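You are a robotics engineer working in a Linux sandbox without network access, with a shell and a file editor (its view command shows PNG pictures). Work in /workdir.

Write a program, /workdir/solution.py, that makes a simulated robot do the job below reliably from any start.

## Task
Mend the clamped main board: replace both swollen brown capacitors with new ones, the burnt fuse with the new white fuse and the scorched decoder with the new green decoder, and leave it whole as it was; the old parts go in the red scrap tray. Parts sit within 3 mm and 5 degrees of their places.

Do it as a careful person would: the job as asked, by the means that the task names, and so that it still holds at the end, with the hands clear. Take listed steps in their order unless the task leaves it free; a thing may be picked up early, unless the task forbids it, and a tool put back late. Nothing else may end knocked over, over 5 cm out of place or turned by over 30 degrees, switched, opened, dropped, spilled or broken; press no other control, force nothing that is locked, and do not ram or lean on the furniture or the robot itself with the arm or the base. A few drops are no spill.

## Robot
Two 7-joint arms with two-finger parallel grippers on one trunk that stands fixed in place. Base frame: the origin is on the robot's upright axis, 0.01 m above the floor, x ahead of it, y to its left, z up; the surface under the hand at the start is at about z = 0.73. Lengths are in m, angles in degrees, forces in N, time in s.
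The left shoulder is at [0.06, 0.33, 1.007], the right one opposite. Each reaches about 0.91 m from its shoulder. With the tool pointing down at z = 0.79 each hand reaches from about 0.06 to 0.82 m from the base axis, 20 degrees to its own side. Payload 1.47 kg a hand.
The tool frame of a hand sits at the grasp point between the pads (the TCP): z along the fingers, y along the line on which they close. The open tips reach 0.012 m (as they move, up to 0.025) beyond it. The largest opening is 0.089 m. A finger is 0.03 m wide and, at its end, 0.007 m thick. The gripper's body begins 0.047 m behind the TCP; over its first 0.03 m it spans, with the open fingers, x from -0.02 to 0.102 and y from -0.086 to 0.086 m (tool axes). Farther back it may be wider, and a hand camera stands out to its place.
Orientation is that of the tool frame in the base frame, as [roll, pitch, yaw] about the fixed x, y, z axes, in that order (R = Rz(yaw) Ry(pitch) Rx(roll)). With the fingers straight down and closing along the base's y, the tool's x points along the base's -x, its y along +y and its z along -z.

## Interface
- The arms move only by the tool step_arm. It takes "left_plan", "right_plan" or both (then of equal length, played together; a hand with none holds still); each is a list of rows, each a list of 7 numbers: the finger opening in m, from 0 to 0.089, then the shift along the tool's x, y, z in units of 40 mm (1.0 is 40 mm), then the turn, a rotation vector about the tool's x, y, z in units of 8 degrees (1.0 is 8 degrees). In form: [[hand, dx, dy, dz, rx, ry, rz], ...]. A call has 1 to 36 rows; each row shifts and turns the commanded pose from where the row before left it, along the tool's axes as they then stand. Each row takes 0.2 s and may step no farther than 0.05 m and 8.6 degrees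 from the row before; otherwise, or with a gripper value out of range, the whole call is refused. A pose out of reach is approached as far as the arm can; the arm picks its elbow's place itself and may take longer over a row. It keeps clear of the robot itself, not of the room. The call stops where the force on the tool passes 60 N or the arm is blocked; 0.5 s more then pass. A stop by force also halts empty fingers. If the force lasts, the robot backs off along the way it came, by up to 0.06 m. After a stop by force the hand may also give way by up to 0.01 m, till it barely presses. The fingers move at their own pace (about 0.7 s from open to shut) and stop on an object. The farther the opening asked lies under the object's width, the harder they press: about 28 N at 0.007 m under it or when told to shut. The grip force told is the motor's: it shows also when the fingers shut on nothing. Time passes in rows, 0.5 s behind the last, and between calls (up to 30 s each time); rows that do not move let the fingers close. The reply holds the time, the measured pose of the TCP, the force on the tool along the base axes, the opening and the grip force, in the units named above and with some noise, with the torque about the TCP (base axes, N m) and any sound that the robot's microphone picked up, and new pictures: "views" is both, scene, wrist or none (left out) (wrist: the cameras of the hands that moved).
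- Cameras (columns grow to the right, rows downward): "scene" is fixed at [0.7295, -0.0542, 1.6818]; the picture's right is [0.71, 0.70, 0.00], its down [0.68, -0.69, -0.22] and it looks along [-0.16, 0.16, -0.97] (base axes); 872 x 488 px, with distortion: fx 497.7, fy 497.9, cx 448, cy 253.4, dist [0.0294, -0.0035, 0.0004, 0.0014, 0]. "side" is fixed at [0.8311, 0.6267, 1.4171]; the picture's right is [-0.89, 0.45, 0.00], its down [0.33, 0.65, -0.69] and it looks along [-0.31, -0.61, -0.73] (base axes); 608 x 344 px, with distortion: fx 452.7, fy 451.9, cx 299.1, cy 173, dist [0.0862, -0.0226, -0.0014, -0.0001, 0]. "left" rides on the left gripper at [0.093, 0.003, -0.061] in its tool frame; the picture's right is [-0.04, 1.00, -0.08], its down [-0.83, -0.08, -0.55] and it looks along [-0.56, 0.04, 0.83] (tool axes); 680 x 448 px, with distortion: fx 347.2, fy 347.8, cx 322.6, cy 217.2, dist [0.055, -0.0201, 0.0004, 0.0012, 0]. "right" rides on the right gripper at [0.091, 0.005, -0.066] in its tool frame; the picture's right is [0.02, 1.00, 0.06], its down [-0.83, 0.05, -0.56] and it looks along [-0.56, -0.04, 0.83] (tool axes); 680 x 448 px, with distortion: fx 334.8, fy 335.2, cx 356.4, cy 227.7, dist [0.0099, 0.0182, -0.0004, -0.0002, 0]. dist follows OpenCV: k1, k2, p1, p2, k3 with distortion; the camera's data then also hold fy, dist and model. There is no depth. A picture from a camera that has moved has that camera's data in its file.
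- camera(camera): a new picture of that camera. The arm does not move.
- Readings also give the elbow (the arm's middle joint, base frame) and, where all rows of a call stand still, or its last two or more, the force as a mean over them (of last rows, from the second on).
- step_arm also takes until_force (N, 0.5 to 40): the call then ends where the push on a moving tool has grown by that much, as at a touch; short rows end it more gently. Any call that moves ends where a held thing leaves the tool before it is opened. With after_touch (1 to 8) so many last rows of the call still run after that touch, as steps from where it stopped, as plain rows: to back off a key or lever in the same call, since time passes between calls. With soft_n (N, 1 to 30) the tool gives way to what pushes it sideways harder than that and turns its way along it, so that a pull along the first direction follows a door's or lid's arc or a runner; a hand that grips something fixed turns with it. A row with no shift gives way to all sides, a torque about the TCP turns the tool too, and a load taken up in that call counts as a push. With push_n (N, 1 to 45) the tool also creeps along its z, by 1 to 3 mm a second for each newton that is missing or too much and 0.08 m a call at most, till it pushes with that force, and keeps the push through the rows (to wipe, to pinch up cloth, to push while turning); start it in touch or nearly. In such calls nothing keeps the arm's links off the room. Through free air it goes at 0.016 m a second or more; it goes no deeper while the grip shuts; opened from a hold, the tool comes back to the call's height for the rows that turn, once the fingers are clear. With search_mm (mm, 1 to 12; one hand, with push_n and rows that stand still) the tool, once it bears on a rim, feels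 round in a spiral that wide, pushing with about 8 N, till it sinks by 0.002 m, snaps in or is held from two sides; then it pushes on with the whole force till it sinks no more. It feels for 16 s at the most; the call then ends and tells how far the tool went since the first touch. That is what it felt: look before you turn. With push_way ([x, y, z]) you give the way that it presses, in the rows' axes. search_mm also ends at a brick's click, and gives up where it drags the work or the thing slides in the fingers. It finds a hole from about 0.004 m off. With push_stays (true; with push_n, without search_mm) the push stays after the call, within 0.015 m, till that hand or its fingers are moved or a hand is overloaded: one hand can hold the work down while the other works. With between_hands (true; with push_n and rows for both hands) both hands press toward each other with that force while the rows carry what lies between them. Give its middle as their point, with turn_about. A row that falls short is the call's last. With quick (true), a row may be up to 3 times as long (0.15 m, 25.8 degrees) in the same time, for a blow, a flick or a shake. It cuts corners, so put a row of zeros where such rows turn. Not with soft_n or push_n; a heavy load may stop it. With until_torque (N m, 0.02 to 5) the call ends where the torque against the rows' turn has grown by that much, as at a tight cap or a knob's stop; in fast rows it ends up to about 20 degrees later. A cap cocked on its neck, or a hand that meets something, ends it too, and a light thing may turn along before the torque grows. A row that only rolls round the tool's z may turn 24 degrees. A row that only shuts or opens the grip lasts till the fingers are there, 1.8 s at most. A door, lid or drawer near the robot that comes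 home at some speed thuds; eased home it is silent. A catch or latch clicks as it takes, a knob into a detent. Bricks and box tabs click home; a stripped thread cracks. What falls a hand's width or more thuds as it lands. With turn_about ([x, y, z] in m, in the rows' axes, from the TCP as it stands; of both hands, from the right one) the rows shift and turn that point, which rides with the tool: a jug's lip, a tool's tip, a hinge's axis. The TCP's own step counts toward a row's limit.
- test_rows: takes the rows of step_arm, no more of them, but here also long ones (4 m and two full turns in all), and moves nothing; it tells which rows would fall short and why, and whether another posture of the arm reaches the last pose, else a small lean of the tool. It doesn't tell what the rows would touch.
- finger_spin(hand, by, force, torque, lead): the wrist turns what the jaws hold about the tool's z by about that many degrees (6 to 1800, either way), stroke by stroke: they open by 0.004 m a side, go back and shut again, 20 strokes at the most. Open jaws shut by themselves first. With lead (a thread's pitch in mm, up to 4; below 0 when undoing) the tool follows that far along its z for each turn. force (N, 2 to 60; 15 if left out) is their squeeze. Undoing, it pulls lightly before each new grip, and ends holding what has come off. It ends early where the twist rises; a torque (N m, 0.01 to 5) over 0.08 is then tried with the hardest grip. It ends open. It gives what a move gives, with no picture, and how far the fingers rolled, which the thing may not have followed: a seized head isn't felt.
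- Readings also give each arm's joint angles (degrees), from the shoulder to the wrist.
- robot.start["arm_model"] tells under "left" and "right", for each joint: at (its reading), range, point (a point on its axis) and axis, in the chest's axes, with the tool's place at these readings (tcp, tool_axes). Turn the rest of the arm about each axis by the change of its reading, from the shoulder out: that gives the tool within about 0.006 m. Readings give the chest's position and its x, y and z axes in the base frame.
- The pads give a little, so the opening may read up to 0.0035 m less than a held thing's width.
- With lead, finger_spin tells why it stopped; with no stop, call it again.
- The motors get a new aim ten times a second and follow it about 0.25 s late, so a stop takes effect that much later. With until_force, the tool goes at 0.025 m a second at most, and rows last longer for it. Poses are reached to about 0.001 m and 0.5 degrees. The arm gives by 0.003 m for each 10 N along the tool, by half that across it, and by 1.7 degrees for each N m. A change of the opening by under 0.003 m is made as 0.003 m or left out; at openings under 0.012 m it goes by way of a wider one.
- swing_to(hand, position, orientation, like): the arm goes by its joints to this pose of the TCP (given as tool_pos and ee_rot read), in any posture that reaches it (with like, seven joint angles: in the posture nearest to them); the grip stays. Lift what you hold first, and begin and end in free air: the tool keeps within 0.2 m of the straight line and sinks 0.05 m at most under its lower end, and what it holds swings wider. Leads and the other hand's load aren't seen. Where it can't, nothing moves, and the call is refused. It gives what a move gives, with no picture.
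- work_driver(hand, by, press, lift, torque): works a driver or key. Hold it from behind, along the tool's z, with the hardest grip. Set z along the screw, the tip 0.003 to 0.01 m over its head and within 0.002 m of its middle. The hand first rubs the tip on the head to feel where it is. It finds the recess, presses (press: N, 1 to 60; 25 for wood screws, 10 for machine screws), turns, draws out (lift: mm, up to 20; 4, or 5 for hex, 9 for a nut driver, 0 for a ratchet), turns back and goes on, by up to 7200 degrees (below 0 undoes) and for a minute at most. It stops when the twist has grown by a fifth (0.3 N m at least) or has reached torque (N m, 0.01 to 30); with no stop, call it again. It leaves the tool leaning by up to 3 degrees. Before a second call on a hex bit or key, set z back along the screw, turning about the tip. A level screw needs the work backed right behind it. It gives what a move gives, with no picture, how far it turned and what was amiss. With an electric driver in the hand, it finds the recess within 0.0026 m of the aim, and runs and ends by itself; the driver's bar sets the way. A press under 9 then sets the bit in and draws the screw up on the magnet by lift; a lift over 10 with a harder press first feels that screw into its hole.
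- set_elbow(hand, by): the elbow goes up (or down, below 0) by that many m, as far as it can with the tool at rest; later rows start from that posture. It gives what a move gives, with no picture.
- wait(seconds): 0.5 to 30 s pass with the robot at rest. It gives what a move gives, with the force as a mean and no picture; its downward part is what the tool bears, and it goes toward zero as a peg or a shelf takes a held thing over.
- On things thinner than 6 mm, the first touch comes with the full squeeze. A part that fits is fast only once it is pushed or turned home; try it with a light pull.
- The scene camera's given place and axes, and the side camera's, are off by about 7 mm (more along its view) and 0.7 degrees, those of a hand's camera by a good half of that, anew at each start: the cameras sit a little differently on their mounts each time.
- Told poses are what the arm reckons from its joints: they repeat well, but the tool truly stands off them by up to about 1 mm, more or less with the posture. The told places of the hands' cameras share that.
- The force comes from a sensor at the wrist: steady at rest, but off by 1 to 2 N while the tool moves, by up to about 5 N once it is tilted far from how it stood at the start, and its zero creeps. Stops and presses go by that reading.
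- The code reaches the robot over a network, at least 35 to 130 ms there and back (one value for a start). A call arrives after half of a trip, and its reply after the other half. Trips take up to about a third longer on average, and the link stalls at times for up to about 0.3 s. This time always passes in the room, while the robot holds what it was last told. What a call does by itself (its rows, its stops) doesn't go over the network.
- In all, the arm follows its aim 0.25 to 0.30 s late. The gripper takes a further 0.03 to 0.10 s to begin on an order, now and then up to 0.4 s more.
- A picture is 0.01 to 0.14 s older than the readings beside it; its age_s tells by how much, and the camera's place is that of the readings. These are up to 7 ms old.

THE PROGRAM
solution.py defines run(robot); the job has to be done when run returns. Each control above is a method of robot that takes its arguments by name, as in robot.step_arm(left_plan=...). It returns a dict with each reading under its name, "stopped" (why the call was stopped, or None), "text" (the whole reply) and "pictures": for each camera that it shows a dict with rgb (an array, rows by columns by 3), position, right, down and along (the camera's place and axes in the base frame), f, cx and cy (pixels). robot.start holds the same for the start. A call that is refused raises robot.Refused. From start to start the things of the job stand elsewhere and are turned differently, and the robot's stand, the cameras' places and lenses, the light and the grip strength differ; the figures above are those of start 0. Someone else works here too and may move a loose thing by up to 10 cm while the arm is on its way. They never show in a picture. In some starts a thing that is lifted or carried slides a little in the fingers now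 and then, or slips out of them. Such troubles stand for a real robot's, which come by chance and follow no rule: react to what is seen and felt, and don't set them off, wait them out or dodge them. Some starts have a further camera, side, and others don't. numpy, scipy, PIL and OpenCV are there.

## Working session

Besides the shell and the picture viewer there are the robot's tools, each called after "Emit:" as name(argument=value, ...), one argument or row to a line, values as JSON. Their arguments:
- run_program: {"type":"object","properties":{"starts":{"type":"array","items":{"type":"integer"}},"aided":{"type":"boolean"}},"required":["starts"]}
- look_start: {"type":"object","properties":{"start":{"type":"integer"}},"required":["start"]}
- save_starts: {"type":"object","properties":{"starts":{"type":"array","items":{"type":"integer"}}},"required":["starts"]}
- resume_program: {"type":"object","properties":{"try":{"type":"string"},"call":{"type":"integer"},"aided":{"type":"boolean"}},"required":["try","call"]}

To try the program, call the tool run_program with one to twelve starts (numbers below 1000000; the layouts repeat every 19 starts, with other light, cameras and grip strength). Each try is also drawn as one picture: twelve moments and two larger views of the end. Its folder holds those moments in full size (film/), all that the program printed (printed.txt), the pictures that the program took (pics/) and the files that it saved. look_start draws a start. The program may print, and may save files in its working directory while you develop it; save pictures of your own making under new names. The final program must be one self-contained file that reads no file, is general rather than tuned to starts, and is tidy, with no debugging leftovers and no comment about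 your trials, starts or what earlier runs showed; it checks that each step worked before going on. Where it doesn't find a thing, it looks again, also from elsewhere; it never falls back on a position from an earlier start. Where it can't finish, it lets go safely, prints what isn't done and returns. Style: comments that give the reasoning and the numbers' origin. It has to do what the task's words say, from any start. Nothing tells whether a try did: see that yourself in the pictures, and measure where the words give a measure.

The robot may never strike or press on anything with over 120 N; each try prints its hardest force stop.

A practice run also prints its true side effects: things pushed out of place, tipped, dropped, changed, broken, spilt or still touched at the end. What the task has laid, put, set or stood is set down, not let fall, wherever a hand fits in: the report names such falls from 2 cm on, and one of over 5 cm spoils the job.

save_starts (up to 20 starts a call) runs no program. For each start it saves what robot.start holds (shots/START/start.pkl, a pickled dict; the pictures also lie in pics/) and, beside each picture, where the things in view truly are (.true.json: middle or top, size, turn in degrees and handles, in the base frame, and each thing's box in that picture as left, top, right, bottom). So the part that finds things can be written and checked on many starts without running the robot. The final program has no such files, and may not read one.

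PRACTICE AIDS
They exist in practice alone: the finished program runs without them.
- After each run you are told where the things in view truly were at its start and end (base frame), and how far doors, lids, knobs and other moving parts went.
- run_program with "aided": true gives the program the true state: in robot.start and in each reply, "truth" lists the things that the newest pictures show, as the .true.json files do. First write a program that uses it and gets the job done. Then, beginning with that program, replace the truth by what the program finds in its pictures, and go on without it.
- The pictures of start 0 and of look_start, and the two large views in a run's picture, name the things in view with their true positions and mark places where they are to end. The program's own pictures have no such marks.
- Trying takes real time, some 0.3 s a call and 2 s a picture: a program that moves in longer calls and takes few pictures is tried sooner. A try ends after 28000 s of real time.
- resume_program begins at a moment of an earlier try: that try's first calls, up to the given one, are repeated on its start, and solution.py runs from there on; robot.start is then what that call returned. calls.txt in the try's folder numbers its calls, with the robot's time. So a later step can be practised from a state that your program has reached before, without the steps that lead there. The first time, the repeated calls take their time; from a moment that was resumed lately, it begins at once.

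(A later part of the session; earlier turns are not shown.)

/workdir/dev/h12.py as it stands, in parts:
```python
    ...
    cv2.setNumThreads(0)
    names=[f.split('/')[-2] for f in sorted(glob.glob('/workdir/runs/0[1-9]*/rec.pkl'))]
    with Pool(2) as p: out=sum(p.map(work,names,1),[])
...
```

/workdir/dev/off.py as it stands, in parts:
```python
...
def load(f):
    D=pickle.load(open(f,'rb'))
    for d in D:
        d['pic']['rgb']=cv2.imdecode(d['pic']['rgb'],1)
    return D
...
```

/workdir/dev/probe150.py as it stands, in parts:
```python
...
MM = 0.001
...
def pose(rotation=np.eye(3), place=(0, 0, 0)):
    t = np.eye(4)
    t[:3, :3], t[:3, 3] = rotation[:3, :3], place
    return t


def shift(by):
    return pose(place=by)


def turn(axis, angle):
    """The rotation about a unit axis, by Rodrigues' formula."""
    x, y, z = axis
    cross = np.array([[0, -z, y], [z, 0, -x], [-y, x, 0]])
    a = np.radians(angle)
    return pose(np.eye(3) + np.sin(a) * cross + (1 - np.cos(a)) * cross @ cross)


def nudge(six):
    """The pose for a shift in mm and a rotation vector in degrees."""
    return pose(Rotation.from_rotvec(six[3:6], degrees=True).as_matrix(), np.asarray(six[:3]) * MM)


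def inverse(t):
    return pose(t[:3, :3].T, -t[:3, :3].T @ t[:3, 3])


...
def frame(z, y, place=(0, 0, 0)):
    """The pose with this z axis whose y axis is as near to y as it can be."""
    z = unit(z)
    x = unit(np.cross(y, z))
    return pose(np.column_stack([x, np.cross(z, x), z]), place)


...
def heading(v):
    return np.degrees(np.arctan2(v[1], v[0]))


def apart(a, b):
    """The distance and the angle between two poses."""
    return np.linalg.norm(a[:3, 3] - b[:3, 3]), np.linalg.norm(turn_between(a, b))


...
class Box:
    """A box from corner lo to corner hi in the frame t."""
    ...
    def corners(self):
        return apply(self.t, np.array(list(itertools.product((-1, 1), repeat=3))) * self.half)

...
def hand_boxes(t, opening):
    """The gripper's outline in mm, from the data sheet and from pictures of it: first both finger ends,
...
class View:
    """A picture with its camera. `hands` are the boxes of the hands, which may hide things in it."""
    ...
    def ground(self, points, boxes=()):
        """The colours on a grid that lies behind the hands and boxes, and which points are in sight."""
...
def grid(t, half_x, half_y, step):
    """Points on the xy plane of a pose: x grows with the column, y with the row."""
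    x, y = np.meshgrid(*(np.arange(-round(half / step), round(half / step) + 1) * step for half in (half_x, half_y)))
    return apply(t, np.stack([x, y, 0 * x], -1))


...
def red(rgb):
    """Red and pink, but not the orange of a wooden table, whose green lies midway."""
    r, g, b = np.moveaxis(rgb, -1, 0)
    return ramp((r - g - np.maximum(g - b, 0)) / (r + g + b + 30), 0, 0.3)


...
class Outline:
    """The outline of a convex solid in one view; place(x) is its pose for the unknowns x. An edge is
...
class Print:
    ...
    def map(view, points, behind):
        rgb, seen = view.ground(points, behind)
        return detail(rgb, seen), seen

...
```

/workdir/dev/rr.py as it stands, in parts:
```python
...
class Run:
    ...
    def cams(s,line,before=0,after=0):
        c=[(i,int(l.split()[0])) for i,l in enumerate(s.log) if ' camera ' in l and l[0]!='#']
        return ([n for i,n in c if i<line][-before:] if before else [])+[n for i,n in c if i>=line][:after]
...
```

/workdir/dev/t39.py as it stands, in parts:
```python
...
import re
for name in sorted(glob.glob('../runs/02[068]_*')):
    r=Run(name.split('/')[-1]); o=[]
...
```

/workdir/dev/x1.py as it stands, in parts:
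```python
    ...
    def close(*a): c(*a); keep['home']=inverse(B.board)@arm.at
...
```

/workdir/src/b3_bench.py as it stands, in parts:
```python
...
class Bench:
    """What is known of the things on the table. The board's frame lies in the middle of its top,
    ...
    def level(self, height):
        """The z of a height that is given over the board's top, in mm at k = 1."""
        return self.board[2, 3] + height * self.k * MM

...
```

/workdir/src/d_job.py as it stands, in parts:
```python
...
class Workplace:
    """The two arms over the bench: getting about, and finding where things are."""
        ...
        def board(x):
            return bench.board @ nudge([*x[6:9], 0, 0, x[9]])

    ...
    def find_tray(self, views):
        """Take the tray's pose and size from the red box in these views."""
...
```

```bash
cd /workdir && cat src/b1_vision.py
```

```text
# ---------------------------------------------------------------- pictures

class View:
    """A picture with its camera. `hands` are the boxes of the hands, which may hide things in it."""

    def __init__(self, picture, hands=(), correction=np.zeros(6)):
        self.rgb = cv2.GaussianBlur(np.float32(picture["rgb"]), (0, 0), 0.6)
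        self.lens = np.array([[picture["f"], 0, picture["cx"]], [0, picture.get("fy", picture["f"]), picture["cy"]],
                              [0, 0, 1]])
        self.dist = np.array(picture.get("dist", np.zeros(5)), float)
        self.t = frame(picture["along"], picture["down"], picture["position"]) @ nudge(correction)
        self.hands = hands

    def project(self, points):
        local = (points - self.t[:3, 3]) @ self.t[:3, :3]
        x, y = np.moveaxis(local[..., :2] / np.maximum(local[..., 2:], MM), -1, 0)
        k1, k2, p1, p2, k3 = self.dist
        r2 = np.minimum(x * x + y * y, 2)      # past the picture's corners the polynomial would fold back
        gain = 1 + r2 * (k1 + r2 * (k2 + r2 * k3)) + 2 * np.clip(p1 * y + p2 * x, -0.1, 0.1)
        return np.stack([x * gain + p2 * r2, y * gain + p1 * r2], -1) * np.diag(self.lens)[:2] + self.lens[:2, 2]

    def colours(self, pixels):
        pixels = np.float32(pixels)
        flat = pixels.reshape(len(pixels), -1, 2)
        found = cv2.remap(self.rgb, flat, None, cv2.INTER_LINEAR, borderMode=cv2.BORDER_REPLICATE)
        return found.reshape(*pixels.shape[:-1], 3)

    def sees(self, points, boxes=()):
        """Which points lie in the picture, with no hand and none of the boxes in front of them."""
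        pixels = self.project(points)
        seen = np.all((pixels > 3) & (pixels < np.array(self.rgb.shape[1::-1]) - 4), -1)
        for box in (*self.hands, *boxes):
            seen[seen] = ~box.between(self.t[:3, 3], points[seen])
        return seen

    def ground(self, points, boxes=()):
        """The colours on a grid that lies behind the hands and boxes, and which points are in sight."""
        free = np.ones(self.rgb.shape[:2], np.uint8)
        for box in (*self.hands, *boxes):
            if apply(inverse(self.t), box.corners())[:, 2].min() > 0.01:
                cv2.fillConvexPoly(free, cv2.convexHull(np.int32(self.project(box.corners()))), 0)
        pixels = np.float32(self.project(points))
        return self.colours(pixels), cv2.remap(free, pixels, None, cv2.INTER_NEAREST) > 0


def grid(t, half_x, half_y, step):
    """Points on the xy plane of a pose: x grows with the column, y with the row."""
    x, y = np.meshgrid(*(np.arange(-round(half / step), round(half / step) + 1) * step for half in (half_x, half_y)))
    return apply(t, np.stack([x, y, 0 * x], -1))


# A tone maps colours to a number that is high on one kind of thing. Hues are taken as shares of the
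# brightness, so shade hardly changes them; the 30 counts added calm the grain in dark places.

def ramp(value, low, high):
    return np.clip((value - low) / (high - low), 0, 1)


def excess(rgb, channel):
    """By how much one colour outweighs both others."""
    return (rgb[..., channel] - np.maximum(rgb[..., channel - 1], rgb[..., channel - 2])) / (rgb.sum(-1) + 30)


def green(rgb):
    return ramp(excess(rgb, 1), -0.03, 0.17)     # the slate mat has about 0, board and decoder 0.2


def blue(rgb):
    return ramp(excess(rgb, 2), 0.02, 0.2)       # the mat has about 0.02, a capacitor 0.13 to 0.2


def red(rgb):
    """Red and pink, but not the orange of a wooden table, whose green lies midway."""
    r, g, b = np.moveaxis(rgb, -1, 0)
    return ramp((r - g - np.maximum(g - b, 0)) / (r + g + b + 30), 0, 0.3)


def cool(rgb):
    """The slate mat against the wooden table."""
    return ramp((rgb[..., 2] - rgb[..., 0]) / (rgb.sum(-1) + 30), -0.14, -0.03)


def white(rgb):
    return np.log(rgb.min(-1) + 15)


def dark(rgb):
    return -np.log(rgb.mean(-1) + 20)


def resembles(rgb, sample):
    """Where the colour is that of most of the sample, be it in half shade."""
    if not len(sample):
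        return np.zeros(rgb.shape[:-1], bool)
    ratio = np.log((rgb + 20) / (np.median(sample, 0) + 20))
    return (np.ptp(ratio, axis=-1) < 0.22) & (abs(ratio.mean(-1)) < 0.6)


def strip_mean(image, angle, length, width, along=0, across=0):
    """At each pixel, the mean over a turned rectangle that lies so far along and across from it."""
    size = int(np.hypot(length / 2 + abs(along), width / 2 + abs(across))) + 1
    x, y = np.moveaxis(grid(turn(Z, -angle), size, size, 1)[..., :2], -1, 0)
    kernel = ramp(length / 2 - abs(x - along), -0.5, 0.5) * ramp(width / 2 - abs(y - across), -0.5, 0.5)
    return cv2.filter2D(np.float32(image), -1, np.float32(kernel / kernel.sum()))


def patch_score(image, angle, length, width):
    """How much a rectangle stands out from a rim around it that is a third of its width wide."""
    inside = strip_mean(image, angle, length, width)
    outer = length + width / 1.5, width + width / 1.5
    share = length * width / np.prod(outer)
    return inside - 0.8 * (strip_mean(image, angle, *outer) - share * inside) / (1 - share)


def ridge_score(image, angle, length, width):
    """How much both halves of a thin bar stand out from each of its sides and ends. A mere step in
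    brightness or a longer line gets nothing."""
    halves = [strip_mean(image, angle, length / 2, width * 0.8, along=s * length / 4) for s in (-1, 1)]
    around = [strip_mean(image, angle, length / 2, width, along=a * length / 4, across=s * 1.3 * width)
              for a in (-1, 1) for s in (-1, 1)]
    around += [strip_mean(image, angle, 1.5 * width, width, along=s * (length / 2 + 1.3 * width)) for s in (-1, 1)]
    return (np.minimum(*halves) + np.mean(halves, 0)) / 2 - np.max(around, 0)


def frame_score(slopes, angle, length, width):
    """How clearly all four sides of a rectangle are edges; `slopes` are a map's along x and along y."""
    along, across = (np.linalg.norm(x * slopes[0] + y * slopes[1], axis=-1) for x, y in turn(Z, angle)[:2, :2].T)
    sides = [strip_mean(ramp(across - along, 0.02, 0.12), angle, length, 2, across=s * width / 2) for s in (-1, 1)]
    sides += [strip_mean(ramp(along - across, 0.02, 0.12), angle, 2, width, along=s * length / 2) for s in (-1, 1)]
    return (np.mean(sides, 0) + np.min(sides, 0)) / 2


def best_rectangles(image, points, size, scorer=patch_score, allowed=True, count=1, angles=range(0, 180, 10)):
    """The best places and headings for a rectangle in a level map, as (score, pose)."""
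    step = np.linalg.norm(points[0, 1, :2] - points[0, 0, :2])
    scores = np.array([scorer(image, angle, *np.divide(size, step)) for angle in angles])
    best, found = scores.max(0) * allowed, []
    for _ in range(count):
        row, column = np.unravel_index(best.argmax(), best.shape)
        found.append((best[row, column], pose(turn(Z, angles[scores[:, row, column].argmax()]), points[row, column])))
        best[np.linalg.norm(points - points[row, column], axis=-1) < 0.7 * size[0]] = -1
    return found


# ---------------------------------------------------------------- fitting outlines

def block(lo, hi):
    """The corners of a box given in mm."""
    return Box(pose(), np.multiply(lo, MM), np.multiply(hi, MM)).corners()


def drum(radius, bottom, top):
    """Points on both rims of an upright cylinder given in mm."""
    angles = np.radians(np.arange(0, 360, 10))
    return np.array([[radius * np.cos(a), radius * np.sin(a), z] for z in (bottom, top) for a in angles]) * MM


def scaled(t, k):
    return t @ np.diag([k, k, k, 1])


class Outline:
    """The outline of a convex solid in one view; place(x) is its pose for the unknowns x. An edge is
    where the tone falls. To the share `any_step`, any change of colour counts instead: that is
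    sharper than a hue, and also serves for metal, which may be brighter or darker than its ground."""

    def __init__(self, view, solid, tone, place, any_step=0.0, behind=()):
        self.view, self.solid, self.tone, self.place = view, solid, tone, place
        self.any_step, self.behind = any_step, behind

    def pixels(self, x, points):
        return self.view.project(apply(self.place(x), points))

    def edges(self, x):
        """Points in sight on the outline, and beside each a point a little farther round it."""
        corners = self.pixels(x, self.solid)
        ring = cv2.convexHull(np.float32(corners), returnPoints=False)[:, 0]
        ring = np.r_[ring, ring[0]]
        run = np.r_[0, np.cumsum(np.linalg.norm(np.diff(self.solid[ring], axis=0), axis=1))]
        at = (np.arange(90) + 0.5) / 90 * run[-1]
        points, ahead = (np.column_stack([np.interp(at + lead, run, c) for c in self.solid[ring].T])
                         for lead in (0, 0.05 * MM))
        seen = self.view.sees(apply(self.place(x), points), self.behind)
        return points[seen], ahead[seen]

    def trace(self, x, reach):
        """Search up to `reach` pixels across the outline for the steepest outward fall of the tone.
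        Gives the function from the unknowns to the misses in pixels, and a weight for each."""
        points, ahead = self.edges(x)
        if not len(points):
            return lambda x: np.zeros(0), np.zeros(0)
        pixels = self.pixels(x, points)
        along = unit(self.pixels(x, ahead) - pixels)
        out = along[:, ::-1] * [1, -1]
        steps = np.arange(-reach - 4, reach + 4.1, 0.25)
        lines = pixels[:, None] + steps[:, None] * out[:, None]
        rgb = sum(self.view.colours(lines + side * along[:, None]) for side in (-1, 0, 1)) / 3
        sigma = 4 * max(0.9, reach / 8)
        tone, colour = (ndimage.gaussian_filter1d(values, sigma, 1, order=1) * 2.5 * sigma   # a sharp step's height
                        for values in (self.tone(rgb), rgb / (np.linalg.norm(rgb.mean(1), axis=1) + 25)[:, None, None]))
        fall = self.any_step * np.linalg.norm(colour, axis=2) - (1 - self.any_step) * tone
        best = (fall * ramp(abs(steps), reach + 1, reach) * (1 - 0.3 * (steps / reach) ** 2)).argmax(1)
        rows = np.arange(len(best))
        found, weights = lines[rows, best], ramp(fall[rows, best], 0.04, 0.15)
        return lambda x: ((self.pixels(x, points) - found) * out).sum(1), weights


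def fit(outlines, spread, reaches=(12, 6, 3, 2)):
    """The unknowns, each expected within its spread of 0, that lay the outlines on the pictures'
    edges. Also gives the support: the share of the outlines that then has an edge within 2 pixels,
    taken for the direction in which that is worst, so two matching long sides don't hide a slip."""
    spread = np.array(spread, float)
    x = np.zeros(len(spread))
    for reach in reaches:
        traces, weights = zip(*(outline.trace(x, reach) for outline in outlines))
        weights = np.concatenate(weights)
        miss, *nudged = (np.concatenate([trace(x + d) for trace in traces]) for d in (0, *np.diag(spread / 100)))
        slopes, step = (np.array(nudged) - miss) * 100, np.zeros(len(x))
        for tolerance in np.geomspace(2 * reach, max(reach / 4, 1.2), 6):       # stray edges count less and less
            trust = weights / (1 + ((miss + step @ slopes) / tolerance) ** 2) ** 2 / max(1.5, reach / 2) ** 2
            step = -np.linalg.solve(slopes * trust @ slopes.T + np.eye(len(x)), slopes * trust @ miss + x / spread)
        x = x + step * spread
    good = (weights > 0) & (abs(miss + step @ slopes) < 2)
    borne_out, in_all = (slopes * share @ slopes.T + 4 * np.eye(len(x)) for share in (good, 1))
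    return x, min(np.linalg.eigvals(np.linalg.solve(in_all, borne_out)).real.min(), good.sum() / 30)


class Finger(Outline):
    """The edges of a hand's own finger that stand against the background in its camera: the pad's
    tip, the pad's far edge, the back's near edge and the near corner. Figures are in mm."""

    def __init__(self, view, opening, side, place):
        super().__init__(view, None, dark, place)
        y, z = opening / 2 / MM + 0.2, tip(opening) / MM
        runs = (((-14.9, y, z - 32), (-14.9, y, z - 5), 12),
                ((-10, y, z - 0.45), (10, y, z - 0.45), 10),
                ((15.1, y + 3, z - 0.9), (15.1, y + 6, z - 0.9), 4),
                ((15.9, y + 6.8, z - 5), (15.9, y + 6.8, z - 14), 6))
        mirror = np.array([1, side, 1]) * MM
        self.points = np.vstack([np.linspace(a, b, n) for a, b, n in runs]) * mirror
        self.ahead = self.points + 0.01 * side * np.vstack([[np.subtract(b, a)] * n for a, b, n in runs]) * mirror

    def edges(self, x):
        return self.points, self.ahead


# ---------------------------------------------------------------- printed surfaces

def detail(rgb, seen):
    """The fine detail of a map, with the same contrast in glare as in shade."""
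    image = cv2.GaussianBlur(rgb.mean(-1), (0, 0), 0.8)
    seen = cv2.erode(np.float32(seen), np.ones((5, 5)))

    def around(values, sigma):
        return cv2.GaussianBlur(values * seen, (0, 0), sigma) / (cv2.GaussianBlur(seen, (0, 0), sigma) + 1e-3)

    fine = image - around(image, 3)
    return np.clip(fine / np.sqrt(around(fine ** 2, 8) + 4), -2.5, 2.5) * seen


class Print:
    """What is printed on a flat surface, as the first pictures showed it, to find it again by."""

    STEP = 0.4 * MM

    def __init__(self, sightings, half_x, half_y, behind=()):
        self.points = grid(pose(), half_x, half_y, self.STEP)
        images, seen = zip(*(self.map(view, apply(t, self.points), behind) for view, t in sightings))
        self.image = np.float32(np.sum(images, 0) / np.maximum(np.sum(seen, 0), 1))

    @staticmethod
    def map(view, points, behind):
        rgb, seen = view.ground(points, behind)
        return detail(rgb, seen), seen

    def search(self, view, t, distance, angles, behind=()):
        """The pose, within a distance of t and turned by one of the angles, at which it matches best."""
        radius = np.linalg.norm(self.points[0, 0])
        points = grid(t, distance + radius, distance + radius, self.STEP)
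        image = self.map(view, points, behind)[0]

        def match(image, angle, *_):
            turned = np.float32(grid(turn(Z, -angle), radius, radius, self.STEP) - self.points[0, 0]) / self.STEP
            return cv2.filter2D(image, -1, cv2.remap(self.image, turned[..., 0], turned[..., 1], cv2.INTER_LINEAR),
                                borderType=cv2.BORDER_CONSTANT)

        return t @ best_rectangles(image, grid(pose(), *[distance + radius] * 2, self.STEP), (1, 1), match,
                                   angles=angles)[0][1]


class Patches:
    """A print in one view, matched square by square; it is fitted like an Outline. Squares count
    less the farther they are from the focus, so that the fit is best there."""

    def __init__(self, view, printed, place, focus=(0, 0, 0), behind=()):
        self.view, self.printed, self.place, self.focus, self.behind = view, printed, place, focus, behind

    def trace(self, x, reach):
        """Match each square up to `reach` steps from its place. Gives what an Outline's trace gives."""
        known, (half_x, half_y, _), step = self.printed.image, self.printed.points[-1, -1], Print.STEP
        half, margin = min(16, len(known) // 2 - 1), reach + 2
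        image, seen = Print.map(self.view, grid(self.place(x), half_x + margin * step, half_y + margin * step, step),
                                self.behind)
        points, found, weights = [], [], []
        for row, column in itertools.product(*(range(half, n - half, min(20, n // 10 + 1)) for n in known.shape)):
            square = known[row - half:row + half + 1, column - half:column + half + 1]
            window = np.s_[row - half:row + half + 2 * margin + 1, column - half:column + half + 2 * margin + 1]
            if seen[window].mean() < 0.8 or square.std() < 0.4:
                continue
            likeness = cv2.matchTemplate(image[window], square, cv2.TM_CCOEFF_NORMED)
            _, best, _, (u, v) = cv2.minMaxLoc(likeness[1:-1, 1:-1])
            peak = [at + 1 - margin + (a - c) / (2 * (a + c - 2 * b) - 1e-6)          # the top of a parabola
                    for at, (a, b, c) in ((u, likeness[v + 1, u:u + 3]), (v, likeness[v:v + 3, u + 1]))]
            point = self.printed.points[row, column]
            points.append(point)
            found.append(point + np.r_[np.clip(peak, -margin, margin), 0] * step)
            weights.append(2 * ramp(best, 0.45, 0.7) / (1 + (np.linalg.norm((point - self.focus)[:2]) / 0.04) ** 2))
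        points = np.reshape(points, (-1, 3))
        pixels = self.view.project(apply(self.place(x), np.reshape(found, (-1, 3))))
        return lambda x: (self.view.project(apply(self.place(x), points)) - pixels).ravel(), np.repeat(weights, 2)
```

```bash
cd /workdir && python - <<'E'
import cv2,numpy as np
def L(r,n):
    im=cv2.imread(f'runs/049_start{r}/pics/{n:03d}_right.png'); cv2.putText(im,f'{r}/{n}',(5,20),0,.7,(0,255,255),2); return cv2.resize(im,None,fx=.7,fy=.7,interpolation=cv2.INTER_AREA)
rows=[[L(180,407),L(180,445),L(180,447)],[L(189,503),L(189,540),L(189,542)]]
cv2.imwrite('pics/m.png',np.vstack([np.hstack(r) for r in rows]))
E
```

```text
(no output)
```

View /workdir/pics/m.png

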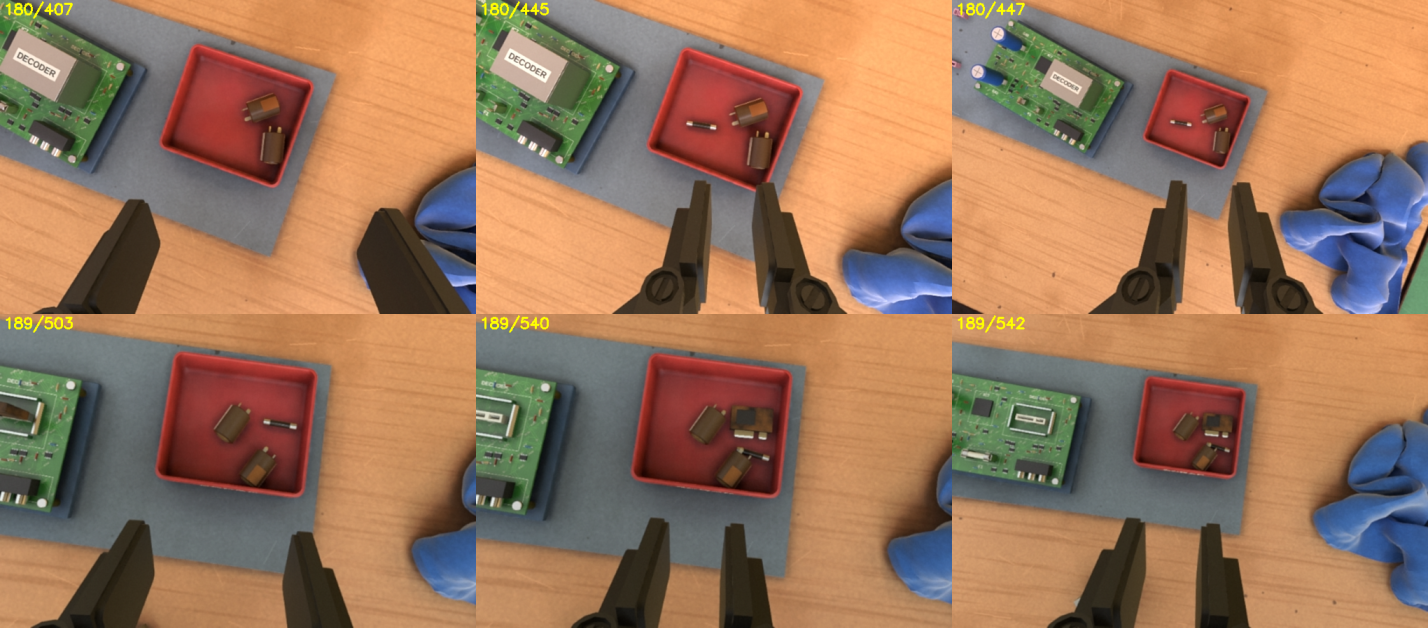

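```bash
cd /workdir && cat src/b3_bench.py; cat dev/off.py
```

```text
# ---------------------------------------------------------------- the bench

class Seat:
    """A place on the board: the kinds that come out of it and go into it, and their middle in mm."""

    def __init__(self, old, new, place):
        self.old, self.new, self.place = old, new, np.array(place) * MM
        self.holds = old
        self.tight = False      # whether an arm was too weak to pull its part out
        self.unsure = False     # whether a part may have slipped into it unseen


class Bench:
    """What is known of the things on the table. The board's frame lies in the middle of its top,
    with x toward the shield cover; the mat's likewise, with x toward the tray. The shapes of board and mat
    are pairs of box corners in these frames, in mm at k = 1, read off close-up pictures."""

    PLATE = block((-76, -45.8, -0.5), (76, 45.8, 0))
    TRAY_FLOOR, MAT_TOP, TABLE_TOP = -16.8, -19.2, -25.35
    CLAMP = (((-80, -50, MAT_TOP), (80, 50, -12)), ((-76, -46, -12), (76, 46, 0)))
    FITTINGS = (((-21, 10, 0), (-7, 24, 2.5)), ((32, -44, 0), (68, -25, 11)),                     # chip, jacks
                ((-58, -26, 0), (-42, -17, 5.5)), ((-58, 18, 0), (-42, 27, 5.5)),                 # sockets
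                ((21, 10, 0), (52, 17, 5.5)))
    CLIPS = (((-15.5, -34.2, 0), (-9.3, -25.8, 11)), ((5.3, -34.2, 0), (11.5, -25.8, 11)))
    MAT = ((-250, -79.5, TABLE_TOP - MAT_TOP), (250, 79.5, 0))
    HOLDERS = (((-187.5, 36, 0), (-172.5, 44, 8.4)), ((-141.5, 36, 0), (-126.5, 44, 8.4)),        # pink, on the mat
               ((-193.2, -21, 0), (-188.8, -9, 8.4)), ((-175.2, -21, 0), (-170.8, -9, 8.4)),
               ((-142.5, -22.2, 0), (-114.5, -15.8, 8.4)))
    TRAY = np.array([51.5, 43.5, 22]) * MM     # half its length and width, and its height

    def __init__(self):
        # Until the survey, only the height counts: the table is at about 0.73 and the clamp 3 cm high.
        self.board, self.k = shift((0.6, 0, 0.77)), 1.28
        self.capacitors = [Seat(OLD_CAPACITOR, CAPACITOR, (-50.3, y, 16.9)) for y in (22.8, -21.3)]
        self.fuse = Seat(OLD_FUSE, FUSE, (-2.2, -29.1, 7.4))
        self.decoder = Seat(OLD_DECODER, DECODER, (36.1, 13.65, 13.9))
        self.cover = Seat(COVER, COVER, (36.1, 13.65, 13.65))
        self.seats = [*self.capacitors, self.fuse, self.decoder, self.cover]
        self.mat = self.tray = self.tray_size = self.board_print = self.cover_print = None
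        self.loose = []      # (kind, pose) of the parts that were last seen lying about

    def level(self, height):
        """The z of a height that is given over the board's top, in mm at k = 1."""
        return self.board[2, 3] + height * self.k * MM

    def boxes(self, t, corners):
        return [Box(t, *np.multiply(pair, self.k * MM)) for pair in corners]

    def seated(self, seat):
        return self.board @ shift(seat.place * self.k)

    def on_board(self, but=()):
        """All that stands on the board, but for some seats' parts. The fuse's grips are made to fit its clips."""
        boxes = self.boxes(self.board, self.FITTINGS + self.CLIPS * (self.fuse not in but))
        filled = [seat for seat in self.seats if seat.holds and seat not in but]
        return boxes + [seat.holds.box(self.seated(seat), self.k) for seat in filled]

    def tray_box(self, margin=0.0):
        """The tray as a solid."""
        return Box(self.tray, (self.tray_size + margin) * [-1, -1, 0], self.tray_size + margin)

    def tray_walls(self):
        x, y, z = self.tray_size
        return [Box(self.tray, (s * x, s * y, 0), corner) for s in (-1, 1)
                for corner in ((s * (x - 4 * MM), -s * y, z), (-s * x, s * (y - 4 * MM), z))]

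    def fixtures(self, but=()):
        """All that stands on the mat."""
        boxes = self.boxes(self.board, self.CLAMP) + self.on_board(but)
        return boxes if self.mat is None else boxes + self.boxes(self.mat, self.HOLDERS) + self.tray_walls()

    def obstacles(self, margin=0.0, but=()):
        """All that a hand must keep off, widened by the margin, but for some seats' parts."""
        boxes = [Box(shift(self.level(self.TABLE_TOP) * Z), (-2, -2, -1), (2, 2, 0))] + self.fixtures(but)
        if self.mat is not None:
            boxes += self.boxes(self.mat, [self.MAT])
        boxes += [kind.extent(t, self.k) for kind, t in self.loose]
        return [box.widened(margin) for box in boxes]

    def has_room(self, box):
        """Whether a box stays out of the mat and what stands on it, as far as their places are known."""
        points, others = box.surface(0.005), self.fixtures() + self.boxes(self.mat, [self.MAT])
        return all(other.distance(points).min() > -1.5 * MM for other in others)

    def off_mat(self, points):
        return beyond(self.mat, np.multiply(self.MAT[1][:2], self.k * MM), points)

    def over_board(self, points, margin=0.0):
        return beyond(self.board, self.PLATE.max(0)[:2] * self.k, points) < margin

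    def in_tray(self, points):
        return beyond(self.tray, self.tray_size[:2], points) < -4 * MM

    def cluttered(self, points):
        """Where colour alone does not single out a part: on or by the board, and in the tray."""
        return self.over_board(points, 0.025) | self.in_tray(points)

    def onto_ground(self, points):
        """The points on the board, the tray's floor, the mat or the table that lie under these. No part
        is so thin that it could lie on the table with its middle within 2 mm of the mat."""
        height = np.select([self.over_board(points), self.in_tray(points), self.off_mat(points) < 2 * MM],
                           [0, self.TRAY_FLOOR, self.MAT_TOP], self.TABLE_TOP)
        return points * [1, 1, 0] + np.multiply.outer(self.level(height), Z)

    def laid_flat(self, kind, t):
        """The pose of a part that lies flat on the ground under pose t."""
        middle = self.onto_ground(t[:3, 3]) + kind.footprint[2] * self.k / 2 * Z
        return pose(turn(Z, heading(kind.rest_frame(t)[:3, 0])), middle) @ kind.lying

    def settled(self, kind, views, guess, t, support):
        """Two pictures tell height and lean poorly. So a part that they show at pose t is taken to lie
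        flat, there or as first guessed, if that fits about as well, or if it fits fairly and there is
        nothing near for it to lean on."""
        fits = [kind.refine(views, self.laid_flat(kind, start), self.k, self.fixtures(), (2, 2, 0.02, 0.02, 0.02, 4))
                for start in ((t,) if kind.flatness(t) > 0.9 else (t, guess))]
        flat, flat_support = max(fits, key=lambda found: found[1])
        around = kind.extent(flat, self.k).widened(2 * MM).surface(0.005) + 2 * MM * Z
        alone = not self.cluttered(t[:3, 3]) and all(box.distance(around).min() > 0 for box in self.obstacles())
        on_brink = abs(self.off_mat(t[:3, 3])) < 3 * MM      # there it may have tipped, by 20 degrees or more
        if alone and kind.flatness(t) > (0.96 if on_brink else 0.7) and flat_support > 0.4:
            return flat
        possible = t[2, 3] < flat[2, 3] or self.has_room(kind.box(flat, self.k))
        return flat if possible and flat_support > support - (0.25 if alone and kind.round else 0.1) else t

    def samples(self, view):
        """Samples of the mat's colour and of the table's in a view."""
        points = self.onto_ground(grid(self.mat, 0.45, 0.3, 0.01))
        rgb, seen = view.ground(points, self.fixtures())
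        return [rgb[seen & ~self.in_tray(points) & (side * self.off_mat(points) > 0)] for side in (-1, 1)]

    def mat_colour(self, view):
        return np.median([(100, 100, 85), *self.samples(view)[0]], 0)       # with no mat in view, a warm grey

    def balance(self, view):
        """The gains that give the mat its usual bluish cast. Warm light would halve a capacitor's blue."""
        mat = self.mat_colour(view)
        return np.array([1, 1, 1.07 * mat[:2].max() / mat[2]])

    def plain(self, view, points):
        """Which points show the colour of the mat or of the table, whichever lies under them or beside them."""
        rgb = view.colours(view.project(points))
        mat, table = (resembles(rgb, sample) & (side * self.off_mat(points) > -0.015)
                      for side, sample in zip((-1, 1), self.samples(view)))
        return (mat | table) & ~self.over_board(points, -5 * MM)

    def bare(self, view, points):
        """Which points of the ground are in sight, and which of them show mere mat or table."""
        seen = view.ground(points, self.fixtures())[1]
        return seen, seen & self.plain(view, points)

    def foreign(self, kind, view, points):
        """Which points may lie in a part of this kind, going by their colour. Tin mirrors any ground."""
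        rgb = view.colours(view.project(points))
        hues = {red: red(rgb), green: green(rgb), blue: blue(rgb * self.balance(view))}
        hues_fit = np.all([(value > 0.45) == (hue is kind.tone) for hue, value in hues.items()], 0)
        return hues_fit if kind is COVER else hues_fit & ~self.plain(view, points)

    def shows(self, kind, views, t):
        """Whether the colours in a view bear out a part at pose t. Edges alone are found all over the board."""
        core = Box(t, -0.35 * self.k * kind.size, 0.35 * self.k * kind.size).surface(0.002)
        return max(np.mean(self.foreign(kind, view, core) & view.sees(core)) for view in views) > 0.5

    def spot_loose(self, view, middle, half, step):
        """The likely new parts in a square of the ground, as (score, kind, pose). A part has bare
        ground round it, unlike a fold of cloth, and what is taken for one part is not used again."""
        ground = self.onto_ground(grid(shift(middle), half, half, step))
        seen, bare = (cv2.blur(np.float32(mask), (int(0.08 / step),) * 2) for mask in self.bare(view, ground))
        taken = [box.widened(1.5 * MM) for box in self.fixtures()] + [self.tray_box()]
        taken += [kind.box(t, self.k).widened(5 * MM) for kind, t in self.loose if kind is COVER]
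        found = []
        for kind, count, gains in ((CAPACITOR, 3, self.balance(view)), (DECODER, 1, 1), (FUSE, 4, 1)):
            points = ground + kind.footprint[2] * self.k / 2 * Z
            rgb, free = view.ground(points, taken)
            for score, t in kind.spot(rgb * gains, free, points, self.k, count):
                at = np.linalg.norm(points - t[:3, 3], axis=-1).argmin()
                if kind is FUSE and rgb[..., 0].flat[at] < 1.22 * self.mat_colour(view)[0]:
                    score *= 0.35       # likely a narrow strip of mat; in red the fuse is 1.5 times as bright or more
                if score > 0.4 and bare.flat[at] > 0.5 * seen.flat[at]:
                    found.append((score, kind, t))
                    half = self.k * kind.size * [0.55, 0.55, 0.85]      # the prongs may be at either end
                    taken.append(Box(t, -half, half))
        return found

    def spot_near(self, kind, view, guess):
        """A better guess at a part's pose: the patch of its size near by that is least like the ground.
        Only on open ground can it have rolled far."""
        points = self.onto_ground(grid(shift(guess[:3, 3]), 0.12, 0.12, 0.0012)) + kind.footprint[2] * self.k / 2 * Z
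        others = [other.box(t, self.k).widened(3 * MM) for other, t in self.loose if other is not kind]
        seen = np.where(self.over_board(points), *(view.ground(points, boxes + others)[1]
                                                   for boxes in (self.on_board(), self.fixtures())))
        distance = np.linalg.norm((points - guess[:3, 3])[..., :2], axis=-1)
        nearness = ramp(distance, np.where(self.cluttered(points), 0.05, 0.2), 0)
        score, t = best_rectangles(self.foreign(kind, view, points) & seen, points, kind.footprint[:2] * self.k,
                                   allowed=nearness)[0]
        return t @ kind.lying if score > 0.2 else guess

    def spot_tumbled(self, view, guess):
        """The likeliest pose of the cover near a guessed one, from the edges of whichever face is up."""
        ground, found = self.onto_ground(guess[:3, 3]), []
        for tumbled in (pose(), turn(X, 90), turn(Z, 90) @ turn(Y, 90)):
            size = np.abs(apply(tumbled, COVER.size)) * self.k
            points = grid(shift(ground + size[2] * Z), 0.13, 0.13, 0.001)
            rgb, seen = view.ground(points)
            likely = cv2.blur(np.float32(self.foreign(COVER, view, points) & seen), (25, 25))
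            slopes = np.gradient(np.log(rgb + 20), axis=(1, 0))
            score, t = best_rectangles(slopes, points, size[:2], frame_score, likely, angles=range(0, 180, 4))[0]
            found.append((score, t @ shift(-size[2] / 2 * Z) @ tumbled))
        return max(found, key=lambda option: option[0])[1]

    def spot_fallen(self, kind, view, earlier, earlier_board):
        """Likely poses of a part that has fallen since an earlier picture from the same place. This
        needs no colour of its own, so it also serves for old parts, and on the board or in the tray."""
        ground = self.onto_ground(grid(shift(self.board[:3, 3]), 0.3, 0.5, 0.0012))
        points = ground + kind.footprint[2] * self.k / 2 * Z
        crept = np.where(self.over_board(points)[..., None], apply(earlier_board @ inverse(self.board), points), points)
        emptied = [kind.box(self.seated(seat), self.k) for seat in self.seats if seat.old is kind and not seat.holds]
        (now, seen), (then, seen_then) = view.ground(points, self.on_board() + emptied), earlier.ground(crept)
        now, then = np.log(now + 20), np.log(then + 20)
        now -= np.median(now - then, (0, 1))
        near = np.ones((3, 3))      # the camera comes back to within a pixel
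        change = np.maximum(now - cv2.dilate(then, near), cv2.erode(then, near) - now).max(-1)
        changed = ramp(change, 0.06, 0.2) * (seen & seen_then)
        found = best_rectangles(changed, points, kind.footprint[:2] * self.k, count=3)
        return [t @ kind.lying for score, t in found if score > 0.2]
import pickle,glob,sys,time
for f in sorted(glob.glob('/workdir/src/*.py')): exec(compile(open(f).read(),f,'exec'))
np.set_printoptions(precision=2,suppress=True,linewidth=190)
def load(f):
    D=pickle.load(open(f,'rb'))
    for d in D:
        d['pic']['rgb']=cv2.imdecode(d['pic']['rgb'],1)
    return D
def view(d,**k): return View(d['pic'],[b for t,w in d['hands'].values() for b in hand_boxes(t,w)[:-2]],**k)
def mont(ims,cols,scale=1,out='/workdir/pics/m.png'):
    ims=[cv2.resize(np.uint8(np.clip(i if i.ndim==3 else np.dstack([i]*3),0,255)),None,fx=scale,fy=scale,interpolation=cv2.INTER_CUBIC if scale>1 else cv2.INTER_AREA) for i in ims]
    h=max(i.shape[0] for i in ims); w=max(i.shape[1] for i in ims); rows=(len(ims)+cols-1)//cols
    M=np.zeros((rows*h,cols*w,3),np.uint8)
    for k,i in enumerate(ims): M[k//cols*h:k//cols*h+i.shape[0],k%cols*w:k%cols*w+i.shape[1]]=i
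    cv2.imwrite(out,M[:,:,::-1])
def things(D,name):
    out={}
    for d in D:
        for t in d['truth'] or []:
            if t['name']==name and 'centre' in t: out[tuple(t['centre'])]=t
    return list(out.values())
def old(f):
    r=pickle.load(open(f,'rb')); h=list(r['pictures'])[0]; st=r.get('state',r)
    return dict(cam=h,pic=r['pictures'][h],hands={n:(pose(Rotation.from_euler('xyz',st[n+'_ee_rot'],degrees=True).as_matrix(),st[n+'_tool_pos']),st[n+'_grip_width']) for n in('left','right')})
```

```bash
cd /workdir/dev && cat > tr1.py <<'E'
from off import *
import json
class R: pass
def pic(run,n,cam='right'):
    f=f'/workdir/runs/{run}/pics/{n:03d}_{cam}.png'; p=json.load(open(f[:-3]+'json')); p['rgb']=cv2.imread(f)[:,:,::-1]; return p
def V(run,n,w):
    p=pic(run,n); p0=pic(run,0); 
    eye=frame([-0.56,-0.04,0.83],[-0.83,0.05,-0.56],[0.091,0.005,-0.066])
    at=View(p).t@inverse(eye)
    v=View(p,hand_boxes(at,w)[:-2]); v.raw=p['rgb']; return v
_fit,_br=fit,best_rectangles
def fit(*a,**k):
    r=_fit(*a,**k); print('   fit',r[0],'%.2f'%r[1]); return r
def best_rectangles(*a,**k):
    r=_br(*a,**k); print('   score %.2f'%r[0][0],r[0][1][:3,3]*1000,heading(r[0][1][:3,0]).round(),end=''); return r
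if __name__=='__main__':
  for run,b,k,seq in (('049_start180',(0.639,0.013,0.7655,-106),1.275,[(59,.089),(104,.03),(109,.03),(150,.03),(407,.089),(445,.02),(447,.02),(465,.089),(467,.089)]),
                    ('049_start189',(0.644,0.017,0.7705,-86),1.25,[(59,.089),(104,.03),(109,.03),(152,.03),(338,.089),(378,.02),(503,.05),(540,.02),(542,.02),(557,.089),(559,.089)])):
    J=Workplace.__new__(Workplace); B=J.bench=Bench(); B.k=k; B.board=pose(turn(Z,b[3]),b[:3])
    for n,w in seq:
        print(run,n,end='')
        try: J.find_tray([V(run,n,w)]); print('      ->',B.tray[:3,3]*1000,B.tray_size*1000)
        except Failed as e: print('      FAIL')
E
python tr1.py
```

```text
049_start180 59      -> [ 640.82 -212.33  741.01] [64.19 56.14 28.05]
049_start180 104      -> [ 640.58 -212.39  741.01] [64.15 56.11 28.05]
049_start180 109      -> [ 640.66 -212.45  741.01] [64.15 56.11 28.05]
049_start180 150      FAIL
049_start180 407      -> [ 642.47 -199.22  740.93] [56.22 50.17 28.05]
049_start180 445      FAIL
049_start180 447      FAIL
049_start180 465      FAIL
049_start180 467      FAIL
049_start189 59      -> [ 708.6  -213.51  746.51] [63.12 56.33 27.5 ]
049_start189 104      -> [ 708.8  -214.09  746.5 ] [63.16 56.33 27.5 ]
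049_start189 109      -> [ 708.68 -214.3   746.5 ] [63.1  56.31 27.5 ]
049_start189 152      -> [ 709.13 -214.52  746.49] [63.19 56.3  27.5 ]
049_start189 338      -> [ 708.64 -214.09  746.49] [63.11 56.33 27.5 ]
049_start189 378      -> [ 708.57 -214.02  746.49] [63.15 56.39 27.5 ]
049_start189 503      -> [ 708.86 -214.2   746.49] [63.17 56.37 27.5 ]
049_start189 540      FAIL
049_start189 542      -> [ 710.3  -213.94  746.5 ] [55.59 63.05 27.5 ]
049_start189 557      FAIL
049_start189 559      -> [ 709.99 -213.72  746.5 ] [62.73 55.66 27.5 ]
```

```bash
cd /workdir/dev && ls -d ../runs/*/rec.pkl | wc -l && ls -d ../runs/*/rec.pkl | sed 's#../runs/##;s#/rec.pkl##' | tr '\n' ' '; grep -n "find_tray" ../runs/048_start170/log.txt | head; nproc
```

```text
85
014_start1 014_start2 014_start3 014_start5 014_start6 014_start8 015_start3 015_start5 016_start10 016_start11 016_start12 016_start9 020_start13 020_start14 020_start15 020_start16 020_start17 020_start18 021_start1 021_start2 021_start3 021_start5 024_start3 025_start3 026_start100 026_start101 026_start102 026_start103 026_start104 026_start105 026_start106 026_start107 027_start105 027_start106 027_start108 027_start109 028_start105 028_start108 028_start109 028_start110 029_start111 029_start112 029_start113 029_start114 030_start115 030_start116 030_start117 030_start118 030_start119 030_start120 030_start121 030_start122 031_start122 032_start123 032_start124 032_start125 032_start126 032_start127 032_start128 032_start129 032_start130 034_start133 034_start137 035_start116 035_start124 035_start133 035_start137 036_start116 036_start124 036_start133 036_start137 039_start145 039_start151 041_start156 045_start109 045_start112 045_start145 045_start156 046_start109 046_start145 046_start156 046_start164 048_start170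 048_start172 048_start175 56:#   fit find_tray [4.6 6.6 -0.0 0.0 -0.0 1.6 -0.0 0.0] 0.74
70:#   fit find_tray [-4.9 7.6 -0.0 0.0 -0.0 1.6 -0.0 0.0] 0.79
125:#   fit find_tray [-3.8 -6.8 -0.0 -0.0 0.0 1.5 -0.1 0.0] 0.17
128:#   fit find_tray [-4.2 3.2 -0.0 0.0 -0.0 1.6 0.0 0.0] 0.86
137:#   fit find_tray [-4.2 -7.4 -0.0 0.0 0.0 1.6 -0.1 0.0] 0.13
140:#   fit find_tray [-4.5 3.4 -0.0 0.0 -0.0 1.6 0.0 0.0] 0.89
197:#   fit find_tray [-3.2 -7.2 -0.0 -0.0 0.0 1.5 -0.1 0.0] 0.23
200:#   fit find_tray [-3.4 6.3 -0.0 0.0 -0.0 1.6 0.0 0.0] 0.83
451:#   fit find_tray [-4.5 -7.3 -0.0 -0.0 0.0 1.5 -0.1 0.0] 0.09
454:#   fit find_tray [-4.7 3.8 -0.0 0.0 -0.0 1.6 -0.0 -0.0] 0.88
2
```

```bash
cd /workdir/dev && cat > tr2.py <<'E'
from rr import *
import os
data=[]
for f in sorted(glob.glob('/workdir/runs/*/rec.pkl')):
    name=f.split('/')[-2]
    if int(name[:3])<26: continue
    try: R=Run(name+'')
    except Exception as e: print(name,'skip',repr(e)[:60]); continue
    if not R.R.rstrip('/').endswith(name): continue
    lines=[i for i,l in enumerate(R.log) if 'fit find_tray' in l]
    try:
        for j,i in enumerate(lines):
            ns=R.cams(i,2 if j==0 else 1)
            vs=[R.V(n) for n in ns]
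            if j==0 and R.B.tray is not None: vs=vs[-1:]
            for v in vs: v.rgb=None; v.raw=cv2.imencode('.png',v.raw)[1]
            data.append((name,ns[-1],vs,R.B.board,R.B.k,R.B.tray,R.B.tray_size))
    except Exception as e: print(name,'skip2',repr(e)[:60])
import tr1
for run,b,k,T,seq in (('049_start180',(0.639,0.013,0.7655,-106),1.275,(.6408,-.2123,.741,-97),[(104,.03),(109,.03),(150,.03),(153,.03),(407,.089),(445,.02),(447,.02),(465,.089),(467,.089)]),
                    ('049_start189',(0.644,0.017,0.7705,-86),1.25,(.7088,-.214,.7465,-83),[(104,.03),(109,.03),(152,.03),(338,.089),(378,.02),(503,.05),(540,.02),(542,.02),(557,.089),(559,.089)])):
    for n,w in seq:
        v=tr1.V(run,n,w); v.rgb=None; v.raw=cv2.imencode('.png',v.raw)[1]
        data.append((run,n,[v],pose(turn(Z,b[3]),b[:3]),k,pose(turn(Z,T[3]),T[:3]),np.array([.0637,.0562,.022*k])))
pickle.dump(data,open('/tmp/tray.pkl','wb')); print(len(data))
E
python tr2.py
```

```text
537
```

```bash
cd /workdir/dev && cat > tr3.py <<'E'
from off import *
import collections
data=pickle.load(open('/tmp/tray.pkl','rb'))
def find(bench,views,close,starts):
    points = grid(shift([*bench.board[:2, 3], bench.level(bench.MAT_TOP+close[1])]), 0.3, 0.5, 0.004)
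    rgb, seen = map(np.array, zip(*(view.ground(points) for view in views)))
    size = bench.TRAY * bench.k
    im=(red(rgb) * seen).sum(0) / np.maximum(seen.sum(0), 1)
    if close[0]: im=ndimage.grey_closing(im,close[0])
    score, t0 = best_rectangles(im, points, 2 * size[:2], angles=range(0, 180, 5))[0]
    t0=shift(-close[1]*MM*bench.k*Z)@t0
    solid = Box(pose(), size * [-1, -1, 0], size).corners()
    view = min(views, key=lambda view: apart(view.t, t0)[0])
    out=[]
    for t in [t0,t0@turn(Z,90)][:starts]:
        x, support = fit([Outline(view, solid, red, lambda x: t @ nudge(x) @ np.diag([1 + x[6], 1 + x[7], 1, 1]), 0.3)],
                         (8, 8, 0.5, 0.1, 0.1, 5, 0.05, 0.05), (15, 8, 4, 3))
        out.append((support,score,*(t@nudge(x))[:2,3]*1000,heading((t@nudge(x))[:3,0])%180,*(size[:2]*(1+x[6:8]))*1000, np.hypot(*x[:2])))
    return max(out)
M={'old':((0,0),1),'rim':((0,22),1),'close':((11,0),1),'close+rim':((11,22),1),'close+rim+2':((11,22),2)}
res=collections.defaultdict(list)
for name,n,vs,b,k,T,S in data:
    for v in vs: v.rgb=cv2.GaussianBlur(np.float32(cv2.imdecode(v.raw,1)),(0,0),.6)
    B=Bench(); B.board,B.k,B.tray,B.tray_size=b,k,T,S
    for m,a in M.items(): res[m].append(find(B,vs,*a))
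    for v in vs: v.rgb=None
names=np.array([d[0] for d in data])
for m,r in res.items():
    r=np.array(r); dev=np.zeros((len(r),5))
    for nm in set(names): dev[names==nm]=r[names==nm,2:7]-np.median(r[(names==nm),2:7],0)
    ok=(r[:,0]>=.35)&(r[:,1]>=.3); bad=np.abs(dev).max(1)>3
    print(m,'fail',(~ok).sum(),'accepted but off',(ok&bad).sum(),'support pct',np.percentile(r[:,0],[0,1,5,50]),'score',np.percentile(r[:,1],[0,1,5,50]),'shift',np.percentile(r[:,7],[50,95,100]))
    if 'close+rim' in m:
        for i in np.where(~ok|bad)[0][:12]: print('   ',data[i][:2],len(data[i][2]),r[i],dev[i])
E
time python tr3.py
```

```text
old fail 161 accepted but off 51 support pct [0.   0.   0.   0.78] score [0.47 0.51 0.55 0.68] shift [ 8.53 14.65 17.46]
rim fail 26 accepted but off 29 support pct [0.   0.   0.39 0.81] score [0.5  0.54 0.58 0.73] shift [ 1.82  4.8  12.46]
close fail 138 accepted but off 42 support pct [0.  0.  0.  0.8] score [0.57 0.59 0.66 0.78] shift [ 7.82 14.36 16.46]
close+rim fail 26 accepted but off 29 support pct [0.   0.   0.39 0.81] score [0.64 0.67 0.69 0.84] shift [ 1.8   4.49 12.46]
    ('026_start100', 43) 2 [   1.      0.93  608.02 -296.82   84.79   64.89   51.65    0.43] [ 1.59  0.11 -0.75  0.43 -3.64]
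    ('026_start102', 45) 2 [   0.01    0.86  677.77 -241.41   87.78   65.6    54.93    9.18] [-6.06 -3.25 -2.07  4.28 -2.25]
    ('026_start103', 44) 2 [   0.58    0.77  676.88 -187.9    91.41   64.8    50.32   12.01] [-1.48  7.    0.18 -5.69 -0.95]
    ('026_start104', 45) 2 [   0.      0.85  643.62 -206.68   85.     66.36   56.05    0.  ] [1.54 2.47 1.69 5.06 2.5 ]
    ('026_start105', 44) 2 [   0.4     0.86  677.03 -239.65   84.85   65.9    55.55    4.9 ] [ 2.71 -0.84  0.69 -2.5  -3.09]
    ('026_start106', 45) 2 [   0.66    0.88  677.78 -181.02   91.74   64.89   54.82    7.11] [-1.47 -4.31 -0.16  1.44  0.51]
    ('026_start107', 46) 2 [   0.      0.76  676.69 -287.65   95.     63.76   53.85    0.  ] [-0.98  2.31  1.27 -4.26 -3.98]
    ('027_start105', 44) 2 [   0.4     0.86  676.39 -239.98   84.51   65.86   55.7     4.78] [ 1.66 -0.86  0.37 -2.64 -3.06]
    ('027_start106', 45) 2 [   0.66    0.88  677.89 -181.37   91.84   64.95   55.18    7.3 ] [-2.2  -5.1  -0.49  1.52  0.88]
    ('027_start108', 44) 2 [   0.      0.78  631.32 -274.25   90.     66.3    56.      0.  ] [-1.71 -0.79 -1.36  0.78  0.65]
    ('027_start109', 45) 2 [   0.      0.69  602.08 -257.51   90.     66.3    56.      0.  ] [-1.02 -2.18  1.32  3.93  4.88]
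    ('028_start105', 44) 2 [   0.37    0.85  677.19 -240.26   84.86   65.9    55.62    5.2 ] [ 2.2  -1.33  0.68 -2.57 -3.07]
close+rim+2 fail 25 accepted but off 77 support pct [0.   0.   0.39 0.81] score [0.64 0.67 0.69 0.84] shift [ 1.81  4.53 13.48]
    ('026_start100', 43) 2 [   1.      0.93  608.02 -296.82   84.79   64.89   51.65    0.43] [ 1.59  0.11 -0.75  0.43 -3.64]
    ('026_start102', 45) 2 [   0.03    0.86  690.51 -239.81  179.81   65.63   55.79    9.19] [ 6.64 -1.66 89.96  4.32 -1.39]
    ('026_start102', 537) 1 [   0.85    0.78  683.91 -237.79  179.83   57.39   61.5     1.1 ] [ 0.03  0.37 89.97 -3.91  4.32]
    ('026_start103', 44) 2 [   0.58    0.77  676.88 -187.9    91.41   64.8    50.32   12.01] [-1.48  7.    0.18 -5.69 -0.95]
    ('026_start104', 45) 2 [   0.2     0.85  643.3  -210.04  174.35   66.36   55.64    3.37] [ 1.22 -0.86 91.04  5.07  2.09]
    ('026_start104', 484) 1 [   0.85    0.78  641.85 -209.14  173.28   53.91   61.39    3.53] [-0.23  0.04 89.97 -7.38  7.84]
    ('026_start105', 44) 2 [   0.4     0.86  677.03 -239.65   84.85   65.9    55.55    4.9 ] [  2.7   -0.85 -89.3    7.19 -12.78]
    ('026_start106', 45) 2 [   0.66    0.88  677.78 -181.02   91.74   64.89   54.82    7.11] [-1.48 -4.29 89.81 10.51 -8.53]
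    ('026_start106', 178) 1 [   0.82    0.82  679.36 -176.54   91.93   63.46   54.32    1.26] [ 0.1   0.2  90.    9.08 -9.04]
    ('026_start107', 46) 2 [   0.      0.76  676.69 -287.65   95.     63.76   53.85    0.  ] [-0.98  2.31  1.27 -4.26 -3.98]
    ('027_start105', 44) 2 [   0.4     0.86  676.39 -239.98   84.51   65.86   55.7     4.78] [  1.64  -0.86 -89.58   7.01 -12.74]
    ('027_start106', 45) 2 [   0.66    0.88  677.89 -181.37   91.84   64.95   55.18    7.3 ] [-2.21 -5.09 89.49 10.58 -8.19]
real	7m4.867s
user	7m4.474s
sys	0m0.480s
```

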